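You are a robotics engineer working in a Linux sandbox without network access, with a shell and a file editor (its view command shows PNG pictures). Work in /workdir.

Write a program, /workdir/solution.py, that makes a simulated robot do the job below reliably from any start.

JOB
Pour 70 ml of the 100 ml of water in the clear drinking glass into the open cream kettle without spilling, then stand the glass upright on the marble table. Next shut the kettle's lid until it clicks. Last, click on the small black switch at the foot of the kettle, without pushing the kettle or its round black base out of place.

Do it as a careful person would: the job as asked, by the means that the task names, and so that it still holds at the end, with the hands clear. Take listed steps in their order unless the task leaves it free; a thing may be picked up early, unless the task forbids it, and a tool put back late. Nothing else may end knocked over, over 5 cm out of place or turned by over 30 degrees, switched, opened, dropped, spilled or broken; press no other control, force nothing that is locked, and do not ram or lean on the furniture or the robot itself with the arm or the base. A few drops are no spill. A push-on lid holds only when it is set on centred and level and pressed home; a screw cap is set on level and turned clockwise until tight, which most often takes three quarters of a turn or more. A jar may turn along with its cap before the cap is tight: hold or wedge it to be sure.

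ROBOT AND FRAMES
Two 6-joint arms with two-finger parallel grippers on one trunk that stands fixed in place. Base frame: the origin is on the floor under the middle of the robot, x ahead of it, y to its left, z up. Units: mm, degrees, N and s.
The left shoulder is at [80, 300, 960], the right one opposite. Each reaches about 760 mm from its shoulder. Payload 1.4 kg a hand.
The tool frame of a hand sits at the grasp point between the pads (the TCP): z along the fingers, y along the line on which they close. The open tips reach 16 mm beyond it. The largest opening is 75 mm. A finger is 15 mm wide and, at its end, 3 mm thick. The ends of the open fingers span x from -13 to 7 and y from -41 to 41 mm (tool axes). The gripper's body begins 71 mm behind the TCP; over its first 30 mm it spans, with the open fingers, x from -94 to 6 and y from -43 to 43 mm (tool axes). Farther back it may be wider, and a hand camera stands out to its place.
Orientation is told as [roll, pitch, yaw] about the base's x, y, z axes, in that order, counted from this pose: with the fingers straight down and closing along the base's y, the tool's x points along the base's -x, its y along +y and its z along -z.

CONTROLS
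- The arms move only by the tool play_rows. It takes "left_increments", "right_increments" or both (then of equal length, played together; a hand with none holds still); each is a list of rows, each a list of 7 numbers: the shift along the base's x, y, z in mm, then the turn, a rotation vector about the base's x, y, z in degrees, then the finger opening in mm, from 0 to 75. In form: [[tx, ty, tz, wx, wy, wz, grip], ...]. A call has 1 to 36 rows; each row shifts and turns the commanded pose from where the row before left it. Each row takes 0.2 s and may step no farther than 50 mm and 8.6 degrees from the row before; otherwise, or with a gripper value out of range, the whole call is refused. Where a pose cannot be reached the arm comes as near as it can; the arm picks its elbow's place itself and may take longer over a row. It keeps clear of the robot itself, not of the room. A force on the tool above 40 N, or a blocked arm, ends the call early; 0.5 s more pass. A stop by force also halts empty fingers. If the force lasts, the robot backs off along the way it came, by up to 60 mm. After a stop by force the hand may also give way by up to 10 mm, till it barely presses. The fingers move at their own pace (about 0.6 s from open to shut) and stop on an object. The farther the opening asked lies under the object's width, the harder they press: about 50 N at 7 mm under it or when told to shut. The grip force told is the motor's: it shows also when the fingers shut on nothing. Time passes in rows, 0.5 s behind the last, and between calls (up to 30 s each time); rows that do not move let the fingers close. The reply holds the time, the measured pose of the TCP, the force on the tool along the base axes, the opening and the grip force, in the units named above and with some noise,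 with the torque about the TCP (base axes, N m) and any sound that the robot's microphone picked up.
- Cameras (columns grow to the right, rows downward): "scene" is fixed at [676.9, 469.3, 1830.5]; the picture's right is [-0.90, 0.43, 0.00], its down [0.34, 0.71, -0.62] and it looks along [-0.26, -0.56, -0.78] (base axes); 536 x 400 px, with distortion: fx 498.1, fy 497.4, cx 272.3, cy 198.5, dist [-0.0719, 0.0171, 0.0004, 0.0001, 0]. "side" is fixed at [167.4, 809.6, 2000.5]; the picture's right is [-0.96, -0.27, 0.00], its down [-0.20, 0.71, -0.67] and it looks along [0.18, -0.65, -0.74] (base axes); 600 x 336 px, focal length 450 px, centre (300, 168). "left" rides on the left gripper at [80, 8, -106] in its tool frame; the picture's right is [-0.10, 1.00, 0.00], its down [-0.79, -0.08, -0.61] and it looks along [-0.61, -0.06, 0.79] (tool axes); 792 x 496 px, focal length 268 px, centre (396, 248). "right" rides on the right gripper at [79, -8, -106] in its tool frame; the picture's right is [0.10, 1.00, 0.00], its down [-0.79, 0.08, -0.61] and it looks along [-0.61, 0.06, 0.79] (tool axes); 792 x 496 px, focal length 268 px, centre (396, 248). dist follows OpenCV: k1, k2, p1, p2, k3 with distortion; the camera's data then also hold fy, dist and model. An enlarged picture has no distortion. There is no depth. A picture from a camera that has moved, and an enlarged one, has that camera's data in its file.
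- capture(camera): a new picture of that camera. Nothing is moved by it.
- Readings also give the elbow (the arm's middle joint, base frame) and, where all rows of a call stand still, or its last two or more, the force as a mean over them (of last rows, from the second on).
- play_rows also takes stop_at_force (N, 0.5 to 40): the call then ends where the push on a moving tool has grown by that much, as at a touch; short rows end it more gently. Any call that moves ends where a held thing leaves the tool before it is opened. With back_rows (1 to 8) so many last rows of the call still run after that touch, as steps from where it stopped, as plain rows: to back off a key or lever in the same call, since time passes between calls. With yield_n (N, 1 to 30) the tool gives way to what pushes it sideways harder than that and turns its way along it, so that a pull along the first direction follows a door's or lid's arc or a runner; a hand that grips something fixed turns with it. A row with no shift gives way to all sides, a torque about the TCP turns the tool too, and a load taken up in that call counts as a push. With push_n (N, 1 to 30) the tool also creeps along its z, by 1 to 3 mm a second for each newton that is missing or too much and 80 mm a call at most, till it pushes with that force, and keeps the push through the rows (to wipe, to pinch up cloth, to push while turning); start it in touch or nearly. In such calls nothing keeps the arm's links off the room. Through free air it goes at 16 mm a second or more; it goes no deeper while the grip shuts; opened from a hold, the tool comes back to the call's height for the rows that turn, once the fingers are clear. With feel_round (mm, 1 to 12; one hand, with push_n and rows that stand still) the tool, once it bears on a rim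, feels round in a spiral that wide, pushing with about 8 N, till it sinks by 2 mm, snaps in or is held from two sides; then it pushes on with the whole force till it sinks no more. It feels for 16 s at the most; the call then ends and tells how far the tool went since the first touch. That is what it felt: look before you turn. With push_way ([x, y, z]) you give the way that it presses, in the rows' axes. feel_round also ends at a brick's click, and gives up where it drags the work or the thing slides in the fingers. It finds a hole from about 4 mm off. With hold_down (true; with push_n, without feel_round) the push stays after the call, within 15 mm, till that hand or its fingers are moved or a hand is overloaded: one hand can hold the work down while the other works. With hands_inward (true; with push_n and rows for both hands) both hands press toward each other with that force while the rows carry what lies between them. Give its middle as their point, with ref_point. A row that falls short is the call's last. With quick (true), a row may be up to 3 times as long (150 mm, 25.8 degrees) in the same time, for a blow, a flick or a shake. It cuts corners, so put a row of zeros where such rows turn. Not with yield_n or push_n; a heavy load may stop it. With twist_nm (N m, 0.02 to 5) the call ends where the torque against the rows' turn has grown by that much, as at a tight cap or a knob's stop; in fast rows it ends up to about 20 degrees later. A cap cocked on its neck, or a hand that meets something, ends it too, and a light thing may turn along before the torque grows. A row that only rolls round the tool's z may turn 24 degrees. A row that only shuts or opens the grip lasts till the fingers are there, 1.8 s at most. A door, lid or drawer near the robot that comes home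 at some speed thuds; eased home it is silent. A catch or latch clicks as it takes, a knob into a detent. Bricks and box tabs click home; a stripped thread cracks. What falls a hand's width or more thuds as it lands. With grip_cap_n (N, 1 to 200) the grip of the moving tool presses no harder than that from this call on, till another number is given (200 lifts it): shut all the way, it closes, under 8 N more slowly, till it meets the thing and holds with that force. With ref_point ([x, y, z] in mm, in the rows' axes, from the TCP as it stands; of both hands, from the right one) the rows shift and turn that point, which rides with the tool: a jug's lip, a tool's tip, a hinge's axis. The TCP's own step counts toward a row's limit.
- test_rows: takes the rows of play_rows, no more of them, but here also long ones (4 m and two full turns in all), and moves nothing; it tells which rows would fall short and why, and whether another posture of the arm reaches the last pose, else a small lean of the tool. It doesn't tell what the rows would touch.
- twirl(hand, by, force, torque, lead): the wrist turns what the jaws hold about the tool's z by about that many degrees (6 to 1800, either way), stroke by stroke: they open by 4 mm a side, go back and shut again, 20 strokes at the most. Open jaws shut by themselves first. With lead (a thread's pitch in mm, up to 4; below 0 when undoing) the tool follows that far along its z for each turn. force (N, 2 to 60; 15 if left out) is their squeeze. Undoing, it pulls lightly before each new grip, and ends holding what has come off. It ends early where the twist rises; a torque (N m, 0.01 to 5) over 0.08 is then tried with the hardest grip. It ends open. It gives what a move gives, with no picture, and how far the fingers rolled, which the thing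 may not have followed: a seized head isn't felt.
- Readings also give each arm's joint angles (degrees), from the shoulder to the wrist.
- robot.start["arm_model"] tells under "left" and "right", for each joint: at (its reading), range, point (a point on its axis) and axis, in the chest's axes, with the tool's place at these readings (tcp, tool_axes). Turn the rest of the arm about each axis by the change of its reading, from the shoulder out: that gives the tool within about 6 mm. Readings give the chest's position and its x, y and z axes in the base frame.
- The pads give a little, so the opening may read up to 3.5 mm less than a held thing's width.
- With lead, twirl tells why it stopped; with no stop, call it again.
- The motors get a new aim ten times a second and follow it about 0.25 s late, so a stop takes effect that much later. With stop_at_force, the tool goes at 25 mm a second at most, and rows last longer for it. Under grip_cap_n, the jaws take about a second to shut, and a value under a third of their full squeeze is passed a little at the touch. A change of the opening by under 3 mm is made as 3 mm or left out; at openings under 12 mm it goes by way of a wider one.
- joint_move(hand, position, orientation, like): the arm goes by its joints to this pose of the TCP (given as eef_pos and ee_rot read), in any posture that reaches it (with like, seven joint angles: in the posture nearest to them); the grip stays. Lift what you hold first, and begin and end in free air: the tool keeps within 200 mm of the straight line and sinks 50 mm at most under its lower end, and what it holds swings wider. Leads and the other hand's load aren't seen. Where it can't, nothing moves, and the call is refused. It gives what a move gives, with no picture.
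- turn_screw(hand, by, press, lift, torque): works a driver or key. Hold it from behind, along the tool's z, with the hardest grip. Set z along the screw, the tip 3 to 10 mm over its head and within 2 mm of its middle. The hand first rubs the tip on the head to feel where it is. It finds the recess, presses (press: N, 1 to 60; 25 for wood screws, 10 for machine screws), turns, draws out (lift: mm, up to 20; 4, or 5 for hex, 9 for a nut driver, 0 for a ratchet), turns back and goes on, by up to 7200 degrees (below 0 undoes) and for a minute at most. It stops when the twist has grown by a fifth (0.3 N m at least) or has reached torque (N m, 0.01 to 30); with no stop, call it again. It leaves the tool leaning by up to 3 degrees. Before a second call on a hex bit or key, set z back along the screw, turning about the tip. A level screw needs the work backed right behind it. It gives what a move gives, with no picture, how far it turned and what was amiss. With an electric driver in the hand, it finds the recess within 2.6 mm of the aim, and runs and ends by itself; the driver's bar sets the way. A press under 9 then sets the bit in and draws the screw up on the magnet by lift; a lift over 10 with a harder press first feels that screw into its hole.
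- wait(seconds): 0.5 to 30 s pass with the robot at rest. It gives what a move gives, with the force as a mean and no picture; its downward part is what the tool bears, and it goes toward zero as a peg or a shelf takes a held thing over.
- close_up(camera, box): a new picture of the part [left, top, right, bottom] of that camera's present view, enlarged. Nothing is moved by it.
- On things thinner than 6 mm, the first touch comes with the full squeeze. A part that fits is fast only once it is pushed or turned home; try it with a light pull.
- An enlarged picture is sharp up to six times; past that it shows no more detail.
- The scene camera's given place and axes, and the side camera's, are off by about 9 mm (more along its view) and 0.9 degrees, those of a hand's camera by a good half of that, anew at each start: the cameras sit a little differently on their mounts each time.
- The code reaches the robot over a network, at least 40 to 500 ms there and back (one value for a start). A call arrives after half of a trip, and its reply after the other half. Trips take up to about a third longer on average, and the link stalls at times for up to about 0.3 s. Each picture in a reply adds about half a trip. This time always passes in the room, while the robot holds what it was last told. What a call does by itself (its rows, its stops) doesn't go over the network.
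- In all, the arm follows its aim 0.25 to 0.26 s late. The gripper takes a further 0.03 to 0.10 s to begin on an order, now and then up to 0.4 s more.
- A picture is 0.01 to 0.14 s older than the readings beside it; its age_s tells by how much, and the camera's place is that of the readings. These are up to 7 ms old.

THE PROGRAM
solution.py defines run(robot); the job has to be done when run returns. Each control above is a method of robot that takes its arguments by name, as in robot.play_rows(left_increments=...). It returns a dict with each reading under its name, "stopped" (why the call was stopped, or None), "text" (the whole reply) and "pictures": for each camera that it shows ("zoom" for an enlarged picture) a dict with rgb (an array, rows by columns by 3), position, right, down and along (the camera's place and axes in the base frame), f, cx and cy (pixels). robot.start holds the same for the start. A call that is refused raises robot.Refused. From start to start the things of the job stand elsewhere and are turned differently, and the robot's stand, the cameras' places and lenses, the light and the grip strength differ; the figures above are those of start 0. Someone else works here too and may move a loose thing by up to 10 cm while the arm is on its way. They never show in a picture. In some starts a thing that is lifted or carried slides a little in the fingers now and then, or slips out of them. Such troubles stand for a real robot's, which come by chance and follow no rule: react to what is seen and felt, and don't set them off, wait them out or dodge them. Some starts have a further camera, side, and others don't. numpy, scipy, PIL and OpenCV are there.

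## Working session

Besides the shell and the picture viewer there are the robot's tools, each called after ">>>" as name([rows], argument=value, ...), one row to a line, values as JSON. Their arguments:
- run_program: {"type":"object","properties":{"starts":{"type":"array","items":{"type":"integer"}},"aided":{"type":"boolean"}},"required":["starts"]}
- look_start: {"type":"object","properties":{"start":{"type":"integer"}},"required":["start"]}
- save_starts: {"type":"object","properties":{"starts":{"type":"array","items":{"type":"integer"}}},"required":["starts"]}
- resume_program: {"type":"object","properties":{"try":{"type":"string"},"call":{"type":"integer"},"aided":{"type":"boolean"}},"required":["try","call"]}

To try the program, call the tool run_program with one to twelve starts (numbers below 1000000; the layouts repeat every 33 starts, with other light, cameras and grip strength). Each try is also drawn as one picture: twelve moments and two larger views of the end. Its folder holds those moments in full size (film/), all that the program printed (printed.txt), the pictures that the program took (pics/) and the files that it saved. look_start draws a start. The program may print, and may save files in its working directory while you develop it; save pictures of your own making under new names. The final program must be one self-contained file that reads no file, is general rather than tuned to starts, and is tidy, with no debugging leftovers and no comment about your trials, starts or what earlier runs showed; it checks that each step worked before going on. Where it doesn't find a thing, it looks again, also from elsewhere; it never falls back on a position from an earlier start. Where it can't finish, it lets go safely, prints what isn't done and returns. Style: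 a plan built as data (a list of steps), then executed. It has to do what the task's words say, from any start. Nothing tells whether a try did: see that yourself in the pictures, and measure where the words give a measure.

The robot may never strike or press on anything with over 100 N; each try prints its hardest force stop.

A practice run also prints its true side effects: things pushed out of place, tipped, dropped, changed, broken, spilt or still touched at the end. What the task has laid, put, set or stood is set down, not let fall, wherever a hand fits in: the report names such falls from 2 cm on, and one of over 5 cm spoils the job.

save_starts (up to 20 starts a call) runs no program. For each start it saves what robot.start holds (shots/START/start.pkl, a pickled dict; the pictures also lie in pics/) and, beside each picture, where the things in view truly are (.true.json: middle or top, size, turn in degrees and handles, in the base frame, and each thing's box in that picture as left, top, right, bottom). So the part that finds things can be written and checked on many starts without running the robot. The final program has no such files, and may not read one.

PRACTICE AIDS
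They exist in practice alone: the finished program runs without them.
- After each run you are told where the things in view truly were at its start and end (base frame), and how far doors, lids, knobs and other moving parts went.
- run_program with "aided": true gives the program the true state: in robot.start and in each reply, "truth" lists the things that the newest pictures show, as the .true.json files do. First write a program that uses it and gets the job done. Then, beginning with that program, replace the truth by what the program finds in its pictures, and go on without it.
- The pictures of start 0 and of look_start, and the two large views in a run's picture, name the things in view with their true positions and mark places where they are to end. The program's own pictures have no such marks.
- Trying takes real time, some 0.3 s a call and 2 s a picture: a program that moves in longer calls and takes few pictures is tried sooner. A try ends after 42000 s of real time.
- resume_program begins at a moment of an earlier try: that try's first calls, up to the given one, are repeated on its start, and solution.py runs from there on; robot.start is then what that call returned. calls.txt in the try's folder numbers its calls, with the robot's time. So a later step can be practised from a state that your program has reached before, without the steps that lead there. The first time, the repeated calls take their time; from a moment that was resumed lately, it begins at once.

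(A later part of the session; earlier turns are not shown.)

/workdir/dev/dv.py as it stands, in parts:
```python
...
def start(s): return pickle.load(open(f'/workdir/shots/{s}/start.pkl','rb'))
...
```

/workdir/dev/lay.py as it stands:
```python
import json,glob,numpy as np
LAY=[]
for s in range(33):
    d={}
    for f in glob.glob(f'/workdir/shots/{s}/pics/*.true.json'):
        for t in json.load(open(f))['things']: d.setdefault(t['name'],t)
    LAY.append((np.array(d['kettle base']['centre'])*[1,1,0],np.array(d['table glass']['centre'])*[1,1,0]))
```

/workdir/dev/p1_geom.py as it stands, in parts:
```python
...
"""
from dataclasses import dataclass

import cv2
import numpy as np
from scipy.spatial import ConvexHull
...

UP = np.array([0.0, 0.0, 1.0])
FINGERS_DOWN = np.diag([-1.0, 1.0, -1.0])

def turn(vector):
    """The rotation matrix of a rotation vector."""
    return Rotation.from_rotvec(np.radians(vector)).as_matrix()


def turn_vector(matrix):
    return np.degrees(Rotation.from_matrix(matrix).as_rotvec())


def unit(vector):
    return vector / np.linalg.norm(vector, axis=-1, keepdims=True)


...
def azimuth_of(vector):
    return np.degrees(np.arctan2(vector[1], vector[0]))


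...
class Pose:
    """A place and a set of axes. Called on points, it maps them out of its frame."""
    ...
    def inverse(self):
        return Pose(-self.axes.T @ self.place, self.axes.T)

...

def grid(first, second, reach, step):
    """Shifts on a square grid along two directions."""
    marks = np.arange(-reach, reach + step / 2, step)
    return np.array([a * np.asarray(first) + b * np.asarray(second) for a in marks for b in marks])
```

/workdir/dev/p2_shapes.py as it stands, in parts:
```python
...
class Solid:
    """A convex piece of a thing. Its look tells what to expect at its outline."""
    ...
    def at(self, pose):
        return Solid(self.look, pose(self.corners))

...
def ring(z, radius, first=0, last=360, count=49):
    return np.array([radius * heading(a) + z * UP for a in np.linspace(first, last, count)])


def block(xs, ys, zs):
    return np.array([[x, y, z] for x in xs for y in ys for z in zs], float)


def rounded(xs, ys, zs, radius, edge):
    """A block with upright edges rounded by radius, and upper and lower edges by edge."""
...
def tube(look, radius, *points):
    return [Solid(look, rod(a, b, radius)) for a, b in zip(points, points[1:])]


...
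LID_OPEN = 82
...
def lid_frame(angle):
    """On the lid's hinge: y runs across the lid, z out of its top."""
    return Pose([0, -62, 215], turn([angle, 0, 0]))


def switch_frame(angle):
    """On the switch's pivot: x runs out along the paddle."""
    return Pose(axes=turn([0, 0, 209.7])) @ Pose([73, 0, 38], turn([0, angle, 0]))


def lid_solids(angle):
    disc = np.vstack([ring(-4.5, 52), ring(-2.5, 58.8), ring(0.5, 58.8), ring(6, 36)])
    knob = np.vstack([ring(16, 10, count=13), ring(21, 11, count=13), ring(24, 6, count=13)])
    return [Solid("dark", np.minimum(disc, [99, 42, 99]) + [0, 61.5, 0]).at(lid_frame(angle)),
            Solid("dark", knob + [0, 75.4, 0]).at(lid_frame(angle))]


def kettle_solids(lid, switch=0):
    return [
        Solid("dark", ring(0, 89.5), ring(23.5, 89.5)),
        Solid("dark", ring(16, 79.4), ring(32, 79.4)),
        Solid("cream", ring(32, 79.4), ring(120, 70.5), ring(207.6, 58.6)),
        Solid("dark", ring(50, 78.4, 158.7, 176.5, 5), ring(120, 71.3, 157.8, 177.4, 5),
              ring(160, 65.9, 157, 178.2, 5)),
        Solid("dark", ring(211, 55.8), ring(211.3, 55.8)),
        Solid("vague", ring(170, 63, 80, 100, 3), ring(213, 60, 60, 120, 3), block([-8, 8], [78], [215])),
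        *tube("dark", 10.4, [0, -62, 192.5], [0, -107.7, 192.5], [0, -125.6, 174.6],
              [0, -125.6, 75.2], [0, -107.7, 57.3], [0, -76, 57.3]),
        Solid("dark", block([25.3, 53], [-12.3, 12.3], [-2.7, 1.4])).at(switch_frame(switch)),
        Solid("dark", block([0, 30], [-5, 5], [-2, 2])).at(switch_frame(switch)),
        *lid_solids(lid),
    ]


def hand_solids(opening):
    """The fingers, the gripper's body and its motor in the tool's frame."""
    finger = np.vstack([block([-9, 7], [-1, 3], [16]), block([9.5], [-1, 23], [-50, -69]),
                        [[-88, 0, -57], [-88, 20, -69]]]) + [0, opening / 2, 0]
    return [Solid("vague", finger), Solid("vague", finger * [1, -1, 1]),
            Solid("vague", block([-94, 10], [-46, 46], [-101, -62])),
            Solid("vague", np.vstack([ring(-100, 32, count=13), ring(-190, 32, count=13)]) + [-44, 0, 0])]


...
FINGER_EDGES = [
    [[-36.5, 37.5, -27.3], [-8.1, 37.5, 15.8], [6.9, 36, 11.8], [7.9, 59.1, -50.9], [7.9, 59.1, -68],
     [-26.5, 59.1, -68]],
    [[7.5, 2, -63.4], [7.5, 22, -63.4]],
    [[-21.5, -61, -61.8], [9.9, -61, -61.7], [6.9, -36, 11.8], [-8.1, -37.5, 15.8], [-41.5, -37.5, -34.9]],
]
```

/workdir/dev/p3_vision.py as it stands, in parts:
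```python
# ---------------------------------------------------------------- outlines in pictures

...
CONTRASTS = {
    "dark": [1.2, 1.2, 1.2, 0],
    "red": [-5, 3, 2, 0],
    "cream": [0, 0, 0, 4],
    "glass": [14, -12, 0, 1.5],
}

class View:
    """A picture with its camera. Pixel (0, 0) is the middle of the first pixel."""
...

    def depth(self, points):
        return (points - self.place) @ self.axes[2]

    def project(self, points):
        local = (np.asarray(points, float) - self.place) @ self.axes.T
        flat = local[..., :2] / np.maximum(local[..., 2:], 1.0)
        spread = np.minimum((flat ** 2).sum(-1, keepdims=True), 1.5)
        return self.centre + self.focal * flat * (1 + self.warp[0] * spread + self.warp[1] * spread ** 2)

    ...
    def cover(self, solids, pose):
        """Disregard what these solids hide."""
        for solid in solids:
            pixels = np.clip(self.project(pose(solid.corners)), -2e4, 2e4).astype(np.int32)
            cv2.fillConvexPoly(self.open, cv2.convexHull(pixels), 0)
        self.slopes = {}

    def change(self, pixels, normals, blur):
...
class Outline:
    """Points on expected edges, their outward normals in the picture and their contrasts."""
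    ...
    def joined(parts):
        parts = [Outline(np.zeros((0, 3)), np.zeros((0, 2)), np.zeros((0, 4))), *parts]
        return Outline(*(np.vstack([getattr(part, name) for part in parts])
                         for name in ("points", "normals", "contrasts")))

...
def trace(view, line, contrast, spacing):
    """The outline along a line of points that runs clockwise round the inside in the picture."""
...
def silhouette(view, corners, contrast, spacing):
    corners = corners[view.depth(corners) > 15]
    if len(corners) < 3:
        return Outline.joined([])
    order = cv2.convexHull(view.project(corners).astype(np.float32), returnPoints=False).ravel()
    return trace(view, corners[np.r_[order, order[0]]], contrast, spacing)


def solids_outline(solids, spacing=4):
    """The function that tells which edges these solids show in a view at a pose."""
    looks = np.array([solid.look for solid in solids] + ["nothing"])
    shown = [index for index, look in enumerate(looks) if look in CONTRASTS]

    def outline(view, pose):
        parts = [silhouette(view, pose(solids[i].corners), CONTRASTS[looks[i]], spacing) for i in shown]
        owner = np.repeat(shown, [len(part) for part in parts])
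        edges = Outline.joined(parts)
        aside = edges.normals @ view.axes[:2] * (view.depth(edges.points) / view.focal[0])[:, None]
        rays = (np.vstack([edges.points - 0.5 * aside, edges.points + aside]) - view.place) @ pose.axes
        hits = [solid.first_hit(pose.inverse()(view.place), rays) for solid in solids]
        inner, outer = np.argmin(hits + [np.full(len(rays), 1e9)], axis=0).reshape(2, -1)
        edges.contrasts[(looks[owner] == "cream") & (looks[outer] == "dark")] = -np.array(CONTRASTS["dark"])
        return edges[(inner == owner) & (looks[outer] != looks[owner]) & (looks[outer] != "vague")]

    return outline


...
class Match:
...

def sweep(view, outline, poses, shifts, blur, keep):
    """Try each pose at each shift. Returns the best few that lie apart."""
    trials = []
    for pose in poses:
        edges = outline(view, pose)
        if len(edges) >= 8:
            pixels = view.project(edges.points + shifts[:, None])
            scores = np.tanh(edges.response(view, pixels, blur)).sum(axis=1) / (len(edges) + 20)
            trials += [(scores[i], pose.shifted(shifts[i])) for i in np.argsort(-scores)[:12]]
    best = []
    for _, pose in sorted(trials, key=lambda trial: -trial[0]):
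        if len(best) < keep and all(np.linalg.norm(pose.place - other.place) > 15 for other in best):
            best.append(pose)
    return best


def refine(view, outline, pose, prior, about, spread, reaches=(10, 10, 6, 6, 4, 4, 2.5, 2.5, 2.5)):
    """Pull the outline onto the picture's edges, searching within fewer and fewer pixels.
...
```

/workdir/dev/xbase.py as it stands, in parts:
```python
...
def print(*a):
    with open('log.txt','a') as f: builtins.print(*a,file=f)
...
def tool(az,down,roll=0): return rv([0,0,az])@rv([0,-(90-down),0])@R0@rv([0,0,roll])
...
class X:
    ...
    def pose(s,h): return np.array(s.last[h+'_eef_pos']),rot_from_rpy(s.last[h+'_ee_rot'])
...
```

View /tmp/v/a.png

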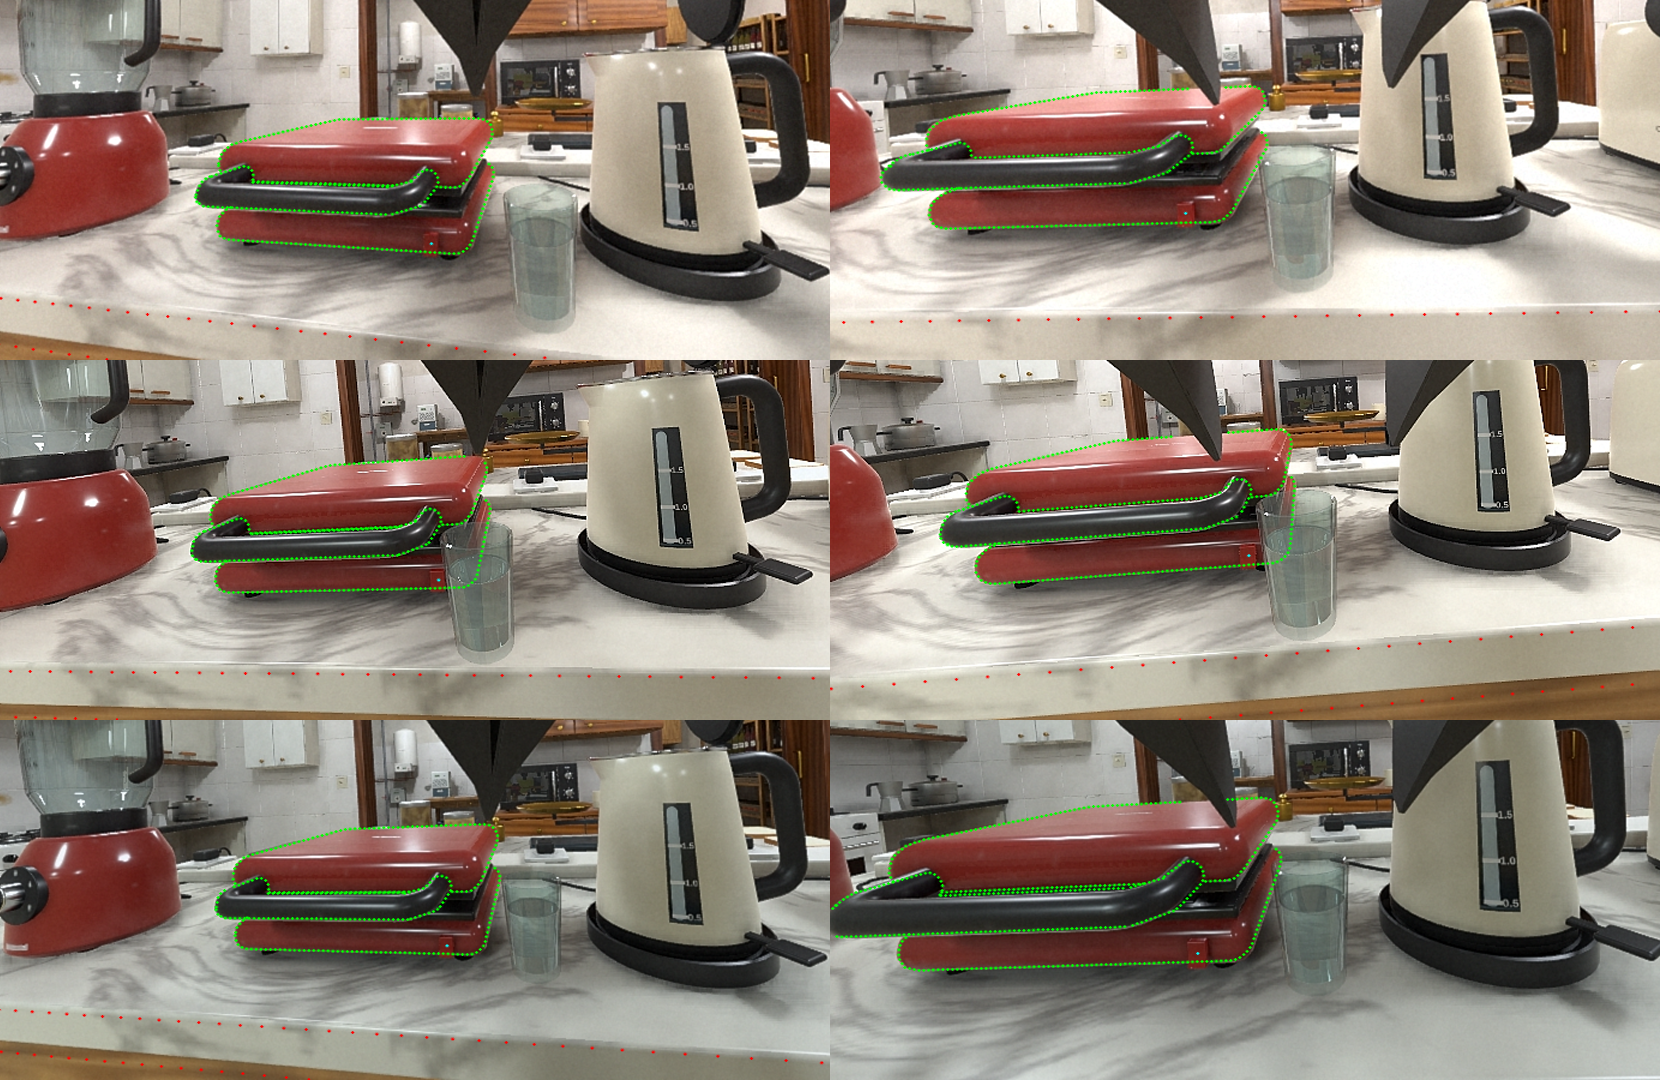

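```bash
cd /workdir/dev
cat >> p2_shapes.py <<'EOF'
def hand_points(opening):
    """Points all over the left hand and its camera, to measure the room round them."""
    *flat, motor = (solid.corners for solid in hand_solids(opening))
    camera = [[83 + x, y, -112 + z] for y in (-4, 20) for x, z in ((18, 0), (-18, 0), (0, 18), (0, -18), (-45, 5))]
    between = [a + share * (b - a) for corners in flat for a, b in combinations(corners, 2)
               for share in (0.25, 0.5, 0.75)]
    return np.vstack([*flat, between, motor, motor * [1, 1, 0] + [0, 0, -145], camera])


def kettle_bulk():
    """The room that the kettle takes up, in fewer and plainer pieces."""
    return [Solid("bulk", ring(0, 90, count=25), ring(24, 90, count=25)),
            Solid("bulk", ring(24, 80, count=25), ring(213, 61, count=25), block([-8, 8], [78], [215])),
            Solid("bulk", block([-11, 11], [-141, -60], [46, 204])),
            Solid("bulk", block([0, 54], [-13, 13], [-4, 4])).at(switch_frame(0)),
            Solid("bulk", block([-59, 59], [0, 105], [-6, 25])).at(lid_frame(LID_OPEN))]


# The sandwich press, in a frame on the table under its middle, with the handle toward -x.
PRESS = [
    Solid("red", rounded([-124, 123], [-150, 150], [8, 43], 19, 15)),
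    Solid("red", rounded([-123, 123], [-150, 150], [72, 118], 21, 21)),
    Solid("black", block([-115, 120], [-140, 140], [45, 75])),
    *tube("dark", 11, [-125, -106, 84], [-160, -106, 84], [-177, -90, 84], [-177, 90, 84],
          [-160, 106, 84], [-125, 106, 84]),
]
PRESS_BULK = [
    Solid("bulk", rounded([-127, 135], [-152, 152], [0, 117], 8, 4)),
    Solid("bulk", rounded([-191, -110], [-119, 119], [72, 97], 15, 6)),
    Solid("bulk", block([-141, -120], [-124, -100], [12, 44])),
]

# The table's top, in a frame on its front edge.
SLAB = Solid("marble", block([0, 790], [-700, 900], [-36, 0]))

# The glass, in a frame under the middle of its foot.
GLASS_TOP = 90
GLASS_FLOOR = 7.2
GLASS = Solid("glass", ring(0, 24.1), ring(GLASS_TOP, 29.4))
GLASS_POINTS = np.vstack([ring(z, 24.5 + z / 17, count=17) for z in (0, 30, 60, GLASS_TOP)])


def bore(height):
    """The glass's inner radius."""
    return np.interp(height, [GLASS_FLOOR, GLASS_TOP], [22.4, 27.7])


def volume_up_to(level):
    low, high = bore(GLASS_FLOOR), bore(level)
    return np.pi * (level - GLASS_FLOOR) * (low ** 2 + low * high + high ** 2) / 3000


def volume_kept(tilt):
    """What stays in the glass when it is tilted so far."""
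    heights = np.linspace(GLASS_FLOOR, GLASS_TOP, 200)
    shore = bore(GLASS_TOP) - (GLASS_TOP - heights) / np.tan(np.radians(tilt))
    arc = np.arccos(np.clip(shore / bore(heights), -1, 1))
    areas = bore(heights) ** 2 * (arc - np.sin(2 * arc) / 2)
    return areas.mean() * (GLASS_TOP - GLASS_FLOOR) / 1000


def tilt_keeping(volume):
    tilts = np.arange(89, 5, -0.5)
    return float(np.interp(volume, [volume_kept(tilt) for tilt in tilts], tilts))


EOF
python3 - <<'EOF'
s=open('p1_geom.py').read()
s=s.replace("from dataclasses import dataclass\n","from dataclasses import dataclass\nfrom itertools import combinations, product\nfrom typing import Callable\n")
s=s.replace("UP = np.array([0.0, 0.0, 1.0])\n","AHEAD, LEFT, UP = np.eye(3)\n")
s=s.replace('''def grid(first, second, reach, step):
    """Shifts on a square grid along two directions."""
    marks = np.arange(-reach, reach + step / 2, step)
    return np.array([a * np.asarray(first) + b * np.asarray(second) for a in marks for b in marks])
''','''def grid(directions, reaches, steps):
    """Shifts on a grid: along each direction, so far either way in such steps."""
    marks = [np.arange(-reach, reach + step / 2, step) for reach, step in zip(reaches, steps)]
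    return np.array(list(product(*marks))) @ np.asarray(directions)
''')
open('p1_geom.py','w').write(s)
s=open('p3_vision.py').read()
s=s.replace('''    "cream": [0, 0, 0, 4],
''','''    "cream": [0, 0, 0, 4],
    "marble": [4, 0, -4, 0],
''')
s=s.replace('''    def depth(self, points):''','''    @property
    def camera(self):
        return Pose(self.place, self.axes.T)

    def put(self, camera):
        self.place, self.axes = camera.place, camera.axes.T

    def across(self, point):
        """Two directions across the ray to a point, then the ray's own."""
        ray = unit(point - self.place)
        side = unit(np.cross(self.axes[1], ray))
        return np.array([side, np.cross(ray, side), ray])

    def box_round(self, point, half):
        """The part of the picture that shows so many millimetres round a point."""
        middle = (self.size - 1) / 2
        reach = middle * min(half * self.focal[0] / max(self.depth(point), half) / middle[1], 1)
        centre = np.clip(self.project(point), reach, 2 * middle - reach)
        return [int(edge) for edge in (*(centre - reach), *(centre + reach))]

    def depth(self, points):''')
s=s.replace('''            cv2.fillConvexPoly(self.open, cv2.convexHull(pixels), 0)
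''','''            cv2.fillConvexPoly(self.open, cv2.convexHull(pixels), 0)
            cv2.polylines(self.open, [cv2.convexHull(pixels)], True, 0, 5)
''')
s=s.replace('''def solids_outline(solids, spacing=4):
    """The function that tells which edges these solids show in a view at a pose."""
    looks = np.array([solid.look for solid in solids] + ["nothing"])
    shown = [index for index, look in enumerate(looks) if look in CONTRASTS]
''','''def solids_outline(solids, behind=(), spacing=4):
    """The function that tells which edges these solids show in a view at a pose.

    The solids given as behind only hide edges or rob them of their contrast.
    """
    shown = [index for index, solid in enumerate(solids) if solid.look in CONTRASTS]
    solids = [*solids, *behind]
    looks = np.array([solid.look for solid in solids] + ["nothing"])
''')
s=s.replace("def sweep(view, outline, poses, shifts, blur, keep):","def sweep(view, outline, poses, shifts, blur, keep, apart=15):")
s=s.replace("np.argsort(-scores)[:12]","np.argsort(-scores)[:60]").replace("other.place) > 15 for","other.place) > apart for")
s=s.rstrip()+'''


def best_of(matches):
    return max(matches, key=lambda match: match.score * min(match.count / 60, 1), default=Match(Pose(), 0.0, 0))


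'''
open('p3_vision.py','w').write(s)
EOF
cat > p4_find.py <<'EOF'
# ---------------------------------------------------------------- finding the things

TABLE_HEIGHT = 860
ON_TABLE = [60, 60, 2.5, 0.7, 0.7, 5]


def fit_fingers(view, side, tool):
    """Where the view shows the open fingers, which the readings put at tool."""
    lines = [np.array(line, float) for line in FINGER_EDGES]
    if side == "right":
        lines = [line[::-1] * [1, -1, 1] for line in lines]

    def outline(view, pose):
        return Outline.joined([trace(view, pose(line), CONTRASTS["dark"], 4) for line in lines])

    guesses = sweep(view, outline, [tool], grid(view.axes, (14, 14, 27), (2, 2, 3)), 3, 3, apart=8)
    return best_of([refine(view, outline, guess, tool, view.place, [6, 6, 8, 0.4, 0.4, 0.4]) for guess in guesses])


def search_kettle(view, lid):
    """Search the whole table within the arms' reach, in a view in the base frame."""
    outline = solids_outline(kettle_solids(lid), spacing=5)
    middles = np.array([620, 0, TABLE_HEIGHT]) + grid([AHEAD, LEFT], (110, 220), (220, 220))
    poses = [Pose(middle, turn([0, 0, yaw])) for middle in middles for yaw in (-30, 0, 30)]
    guesses = sweep(view, outline, poses, grid([AHEAD, LEFT], (112, 112), (7, 7)), 2.5, 4, apart=25)
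    return best_of([refine(view, outline, guess, guess, guess.place, [30, 30, 12, 1, 1, 20]) for guess in guesses])


def fit_site(view, outline, reach):
    """How far the site lies from where this view expects it."""
    shifts = grid(view.across(100 * UP)[:2], (reach, reach), (3, 3))
    guesses = sweep(view, outline, [Pose()], shifts, 3, 2) if reach else []
    spread = [6 + reach / 5] * 3 + [2.5] * 3
    return best_of([refine(view, outline, guess, Pose(), view.place, spread) for guess in guesses or [Pose()]])


def find_table_edge(view):
    """The frame on the table's front edge, which runs along the site's y."""
    def outline(view, pose):
        near = Solid("marble", np.clip(SLAB.corners, -400, 400))
        edges = silhouette(view, pose(near.corners), CONTRASTS["marble"], 4)
        return edges[abs(pose.inverse()(edges.points)[:, 0]) < 0.5]

    poses = [Pose(x * AHEAD) for x in range(-380, -100, 40)]
    guesses = sweep(view, outline, poses, grid([AHEAD], [20], [2]), 1.5, 3)
    return best_of([refine(view, outline, guess, guess, guess.place, [10, 0.1, 0.1, 0.1, 0.1, 2], (6, 4, 3, 3))
                    for guess in guesses])


def find_press(view, kettle):
    outline = solids_outline(PRESS)
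    poses = [Pose(middle) for middle in np.array([50, 380, 0]) + grid([AHEAD, LEFT], (80, 80), (80, 80))]
    view.cover(kettle, Pose())
    guesses = sweep(view, outline, poses, grid([AHEAD, LEFT], (40, 40), (5, 5)), 3, 2, apart=25)
    return best_of([refine(view, outline, guess, guess, guess.place, [30, 30, 3, 1, 1, 8]) for guess in guesses])


def glass_outline(view, pose):
    """The glass's silhouette, the lower edge of its water and the near side of its rim."""
    eye = pose.inverse()(view.place)
    facing = azimuth_of(eye) + (0 if eye[2] > GLASS_FLOOR else 180)
    way = 1 if eye[2] > GLASS_FLOOR else -1
    arcs = [ring(7.4, 21.4, facing + 70 * way, facing - 70 * way, 29)]
    if eye[2] > GLASS_TOP + 10:
        arcs.append(ring(GLASS_TOP, 27.7, facing - 70, facing + 70, 29))
    spacing = np.clip(2 * view.focal[0] / np.linalg.norm(eye), 2, 5)
    return Outline.joined([silhouette(view, pose(GLASS.corners), CONTRASTS["glass"], spacing),
                           *(trace(view, pose(arc), CONTRASTS["glass"], spacing) for arc in arcs)])


def guess_glass(view, around, reach, free):
    """The likeliest free places of a glass that stands within reach of a point, best first."""
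    poses = [Pose(around + shift) for shift in grid([AHEAD, LEFT], [reach * 2 / 3] * 2, [reach * 2 / 3] * 2)]
    guesses = sweep(view, glass_outline, poses, grid([AHEAD, LEFT], [reach / 3] * 2, (4, 2)), 1.5, 14, apart=20)
    matches = [refine(view, glass_outline, guess, guess, guess.place, ON_TABLE, (5, 4, 3, 2.5))
               for guess in guesses if free(guess.place)]
    return [match.pose for match in sorted(matches, key=lambda match: -match.score * min(match.count / 60, 1))]


def fit_glass(view, prior, spread, reach, about=45):
    """Fit the glass near its prior pose, from several distances."""
    middle = prior(about * UP)
    scale = view.focal[0] / view.depth(middle)
    shifts = grid(view.across(middle), (reach, reach, 1.5 * reach), (1, 1, reach / 4))
    guesses = sweep(view, glass_outline, [prior], shifts, round(max(1.5, 0.7 * scale), 1), 4, apart=5)
    reaches = np.maximum(np.round(scale * np.array([2.5, 2.5, 1.5, 1.5, 1, 1])), 2.5)
    return best_of([refine(view, glass_outline, guess, prior, middle, spread, reaches) for guess in guesses])


def measure_water(view, glass):
    """The volume in a standing glass, from the dark ellipse of its surface; None if there is none."""
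    levels = np.arange(GLASS_FLOOR + 4, GLASS_TOP - 6, 0.2)
    scores = []
    for level in levels:
        edge = trace(view, glass(ring(level, bore(level) - 0.9)[::-1]), CONTRASTS["dark"], 5)
        response = edge.response(view, view.project(edge.points)[None], 1.5) if len(edge) > 20 else np.zeros(1)
        scores.append(np.tanh(2.5 * response).mean())
    return float(volume_up_to(levels[np.argmax(scores)])) if max(scores) > 0.25 else None


def measure_angle(view, part_at, rest, angles):
    """The angle at which the outline of a hinged part fits best."""
    scores = []
    for angle in angles:
        edges = solids_outline(part_at(angle), rest)(view, Pose())
        response = edges.response(view, view.project(edges.points)[None], 2) if len(edges) > 20 else np.zeros(1)
        scores.append(np.tanh(response).mean())
    return float(angles[np.argmax(scores)]) if max(scores) > 0.25 else None


EOF
python3 - <<'EOF'
s=open('/workdir/dev/p2_shapes.py').read()
a=s.index("def kettle_solids"); b=s.index("def hand_solids")
s=s[:a]+'''def switch_solids(angle):
    return [Solid("dark", block([25.3, 53], [-12.3, 12.3], [-2.7, 1.4])).at(switch_frame(angle)),
            Solid("dark", block([0, 30], [-5, 5], [-2, 2])).at(switch_frame(angle))]


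# The base, the dark foot, the body, the gauge, the mouth, the spout and the handle.
KETTLE_BODY = [
    Solid("dark", ring(0, 89.5), ring(23.5, 89.5)),
    Solid("dark", ring(16, 79.4), ring(32, 79.4)),
    Solid("cream", ring(32, 79.4), ring(120, 70.5), ring(207.6, 58.6)),
    Solid("dark", ring(50, 78.4, 158.7, 176.5, 5), ring(120, 71.3, 157.8, 177.4, 5), ring(160, 65.9, 157, 178.2, 5)),
    Solid("dark", ring(211, 55.8), ring(211.3, 55.8)),
    Solid("vague", ring(170, 63, 80, 100, 3), ring(213, 60, 60, 120, 3), block([-8, 8], [78], [215])),
    *tube("dark", 10.4, [0, -62, 192.5], [0, -107.7, 192.5], [0, -125.6, 174.6], [0, -125.6, 75.2],
          [0, -107.7, 57.3], [0, -76, 57.3]),
]


def kettle_solids(lid, switch=0):
    return KETTLE_BODY + lid_solids(lid) + switch_solids(switch)


'''+s[b:]
open('/workdir/dev/p2_shapes.py','w').write(s)
EOF
cat > t_scene.py <<'EOF'
from dv import *
from lay import LAY
import time
for s in range(40):
    o=[]
    for c,p in start(s)['pictures'].items():
        if c not in('scene','side'): continue
        t=time.time(); v=View(p); m=search_kettle(v,82); v.put(m.pose.inverse()@v.camera); e=find_table_edge(v)
        o.append('%s %.2f %s yaw %.0f edge %.0f %.1f %.2f n%d %.1fs'%(c[:3],m.score,(m.pose.place-LAY[s%33][0]-[0,0,860]).round().astype(int),turn_vector(m.pose.axes)[2],e.pose.place[0],turn_vector(e.pose.axes)[2],e.score,e.count,time.time()-t))
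    print(s,' | '.join(o),flush=True)
EOF
export OPENBLAS_NUM_THREADS=1; time timeout 560 python3 t_scene.py
```

```text
0 sce 0.97 [11  8  7] yaw 1 edge -155 -0.4 0.68 n69 0.9s | sid 0.96 [ 3 -5  1] yaw -0 edge -156 -0.2 0.56 n54 0.7s
1 sce 0.96 [ -5  -6 -10] yaw 0 edge -158 0.3 0.50 n53 0.7s | sid 0.97 [ -7 -10  -3] yaw -0 edge -155 -0.0 0.73 n59 0.7s
2 sce 0.97 [ 13  19 -13] yaw -0 edge -154 -0.0 0.74 n58 0.8s | sid 0.99 [ 8  3 -1] yaw 1 edge -156 -0.1 0.68 n56 0.7s
3 sce 0.97 [  2  -1 -16] yaw 1 edge -155 -0.0 0.75 n56 0.8s | sid 0.97 [0 4 1] yaw -0 edge -157 -0.1 0.58 n56 0.7s
4 sce 0.97 [-19  10  -9] yaw 1 edge -156 -0.3 0.73 n58 0.7s | sid 0.96 [-12   9   2] yaw -0 edge -156 -0.3 0.61 n63 0.7s
5 sce 0.96 [  0  27 -21] yaw 0 edge -156 0.2 0.70 n55 0.8s | sid 1.00 [ -1  11 -11] yaw -1 edge -156 0.2 0.86 n68 0.8s
6 sce 0.98 [13  4 -4] yaw 1 edge -154 -0.2 0.80 n65 0.7s | sid 0.97 [-4  4 -7] yaw 0 edge -157 0.2 1.00 n49 0.7s
7 sce 0.98 [-18  -9 -15] yaw -1 edge -155 0.0 0.67 n81 0.8s | sid 0.97 [ -2 -10   3] yaw -0 edge -156 -0.1 0.54 n46 0.7s
8 sce 0.97 [8 3 2] yaw 1 edge -156 0.4 0.67 n74 0.9s | sid 0.97 [-5 -1 -3] yaw -0 edge -157 0.5 0.53 n61 0.7s
9 sce 0.98 [-10  -1  -7] yaw 0 edge -155 -0.1 0.79 n65 0.8s | sid 0.96 [ 8 12 -3] yaw 0 edge -155 -0.0 0.91 n44 0.8s
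10 sce 0.97 [13 -8  4] yaw 1 edge -155 0.0 0.75 n81 0.9s | sid 0.99 [ 7 -6  6] yaw 0 edge -155 -0.2 0.85 n39 0.8s
11 sce 0.96 [20 -5 14] yaw 0 edge -156 -0.2 0.74 n77 0.9s | sid 0.96 [ 10 -15   7] yaw 1 edge -156 -0.3 0.74 n46 0.7s
12 sce 0.96 [-10 -11  -7] yaw -1 edge -156 0.1 0.71 n62 0.8s | sid 0.95 [ 8  6 -2] yaw 1 edge -156 -0.2 0.66 n56 0.7s
13 sce 0.92 [2 0 3] yaw 0 edge -160 2.0 0.70 n55 0.7s | sid 0.96 [ 8  0 -8] yaw 0 edge -156 0.0 0.62 n46 0.6s
14 sce 0.98 [ -6  13 -13] yaw 1 edge -155 -0.0 0.73 n76 0.9s | sid 0.92 [-7  0  2] yaw 0 edge -156 0.2 0.89 n47 0.6s
15 sce 0.98 [-12 -20  -6] yaw 1 edge -155 -0.3 0.76 n79 0.9s | sid 0.96 [ -5  11 -12] yaw 0 edge -157 -0.2 0.59 n55 0.7s
16 sce 0.98 [ -4 -21  -2] yaw 0 edge -156 -0.1 0.73 n60 0.7s | sid 0.97 [  6   3 -10] yaw -0 edge -156 0.1 0.66 n56 0.7s
17 sce 0.96 [-4 15 -6] yaw -0 edge -154 -0.4 0.78 n61 0.9s | sid 0.98 [ 9 11 -4] yaw 0 edge -155 -0.0 0.58 n53 0.7s
18 sce 0.96 [ -7  -1 -11] yaw -0 edge -156 0.3 0.71 n55 0.8s | sid 0.94 [ 4 -3 -4] yaw -0 edge -155 0.3 0.79 n46 0.8s
19 sce 0.95 [  0 -11  -1] yaw -0 edge -157 -0.1 0.74 n55 0.7s | sid 0.92 [10  4 -7] yaw 1 edge -154 0.3 0.84 n46 0.7s
20 sce 0.94 [-11  -5  -1] yaw 1 edge -159 1.1 0.60 n60 0.8s | sid 0.94 [12  5 -3] yaw 0 edge -155 0.3 0.66 n52 0.7s
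21 sce 0.98 [-4  4 -7] yaw -0 edge -154 -0.1 0.87 n81 0.9s | sid 0.97 [15 -6 -5] yaw -0 edge -156 0.4 0.54 n54 0.7s
22 sce 0.93 [  2 -17  -3] yaw 0 edge -156 0.4 0.90 n51 0.8s | sid 0.82 [-19   2 -12] yaw 2 edge -158 -1.0 0.32 n50 0.6s
23 sce 0.95 [ 6  7 -5] yaw -0 edge -156 0.3 0.75 n60 0.7s | sid 0.96 [  2 -17   2] yaw -0 edge -155 -0.3 0.89 n53 0.8s
24 sce 0.98 [13  5  6] yaw -0 edge -155 -0.6 0.74 n64 0.7s | sid 0.95 [ -3  -1 -12] yaw -0 edge -157 -0.4 0.68 n49 0.6s
25 sce 0.98 [ 0 10 -7] yaw 1 edge -155 0.0 0.70 n78 0.9s | sid 0.96 [ 3 13  2] yaw -0 edge -156 0.0 0.72 n53 0.7s
26 sce 0.95 [13 22 -6] yaw 1 edge -156 -0.2 0.63 n77 0.9s | sid 0.98 [-3 10 -9] yaw -0 edge -156 1.4 0.43 n63 0.7s
27 sce 0.95 [-7 13 -5] yaw -0 edge -155 -0.0 0.67 n62 0.9s | sid 0.95 [ 4 -5  0] yaw 0 edge -156 0.0 0.77 n52 0.7s
28 sce 0.95 [ -2 -17 -16] yaw 1 edge -155 -0.2 0.75 n73 0.9s | sid 0.95 [ -1   7 -11] yaw -0 edge -154 0.2 0.77 n48 0.8s
29 sce 0.94 [-16   4 -21] yaw 0 edge -156 0.1 0.60 n53 0.7s | sid 0.93 [-5 -4  0] yaw 1 edge -155 -0.7 0.79 n49 0.8s
30 sce 0.95 [-23   2  -3] yaw -1 edge -156 -0.4 0.71 n85 0.9s | sid 0.97 [ 3 -2  6] yaw -0 edge -155 0.1 0.85 n50 0.8s
31 sce 0.99 [-7 18 -1] yaw -0 edge -154 -0.3 0.84 n74 0.9s | sid 0.97 [ 16 -15  -5] yaw 0 edge -155 0.0 0.72 n52 0.7s
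32 sce 0.98 [31 -1  4] yaw 2 edge -156 -0.4 0.80 n67 0.8s | sid 0.96 [-4 -1 -1] yaw -0 edge -157 0.0 0.46 n51 0.7s
33 sce 0.95 [ -7  24 -13] yaw 1 edge -155 -0.0 0.73 n73 0.9s | sid 0.97 [ -2 -13   0] yaw 0 edge -157 -0.1 0.54 n46 0.6s
34 sce 0.95 [ 2  0 -7] yaw 0 edge -155 -0.4 0.75 n76 0.8s | sid 0.97 [ 0  1 -6] yaw 0 edge -155 0.1 0.84 n55 0.8s
35 sce 0.98 [-15  23  -4] yaw -1 edge -154 0.5 0.71 n65 0.7s | sid 0.96 [ 4 -5  1] yaw -0 edge -155 0.1 0.63 n49 0.7s
36 sce 1.00 [  1  40 -17] yaw -0 edge -153 0.3 0.77 n57 0.8s | sid 0.96 [7 5 1] yaw -0 edge -156 0.1 0.77 n51 0.8s
37 sce 0.97 [ 6  4 -9] yaw 0 edge -156 0.3 0.74 n51 0.9s | sid 0.98 [24 13  2] yaw 0 edge -156 -0.6 0.44 n56 0.7s
38 sce 0.98 [-13  -1  -1] yaw -0 edge -155 -0.3 0.84 n77 0.9s | sid 0.99 [ -1  -9 -12] yaw 0 edge -155 -0.1 0.94 n62 0.8s
39 sce 1.00 [ -4 -14   8] yaw 0 edge -156 -0.3 0.83 n64 0.7s | sid 0.99 [  3  -3 -14] yaw 0 edge -155 0.1 0.83 n68 0.8s
real	1m1.944s
user	1m0.864s
sys	0m3.118s
```

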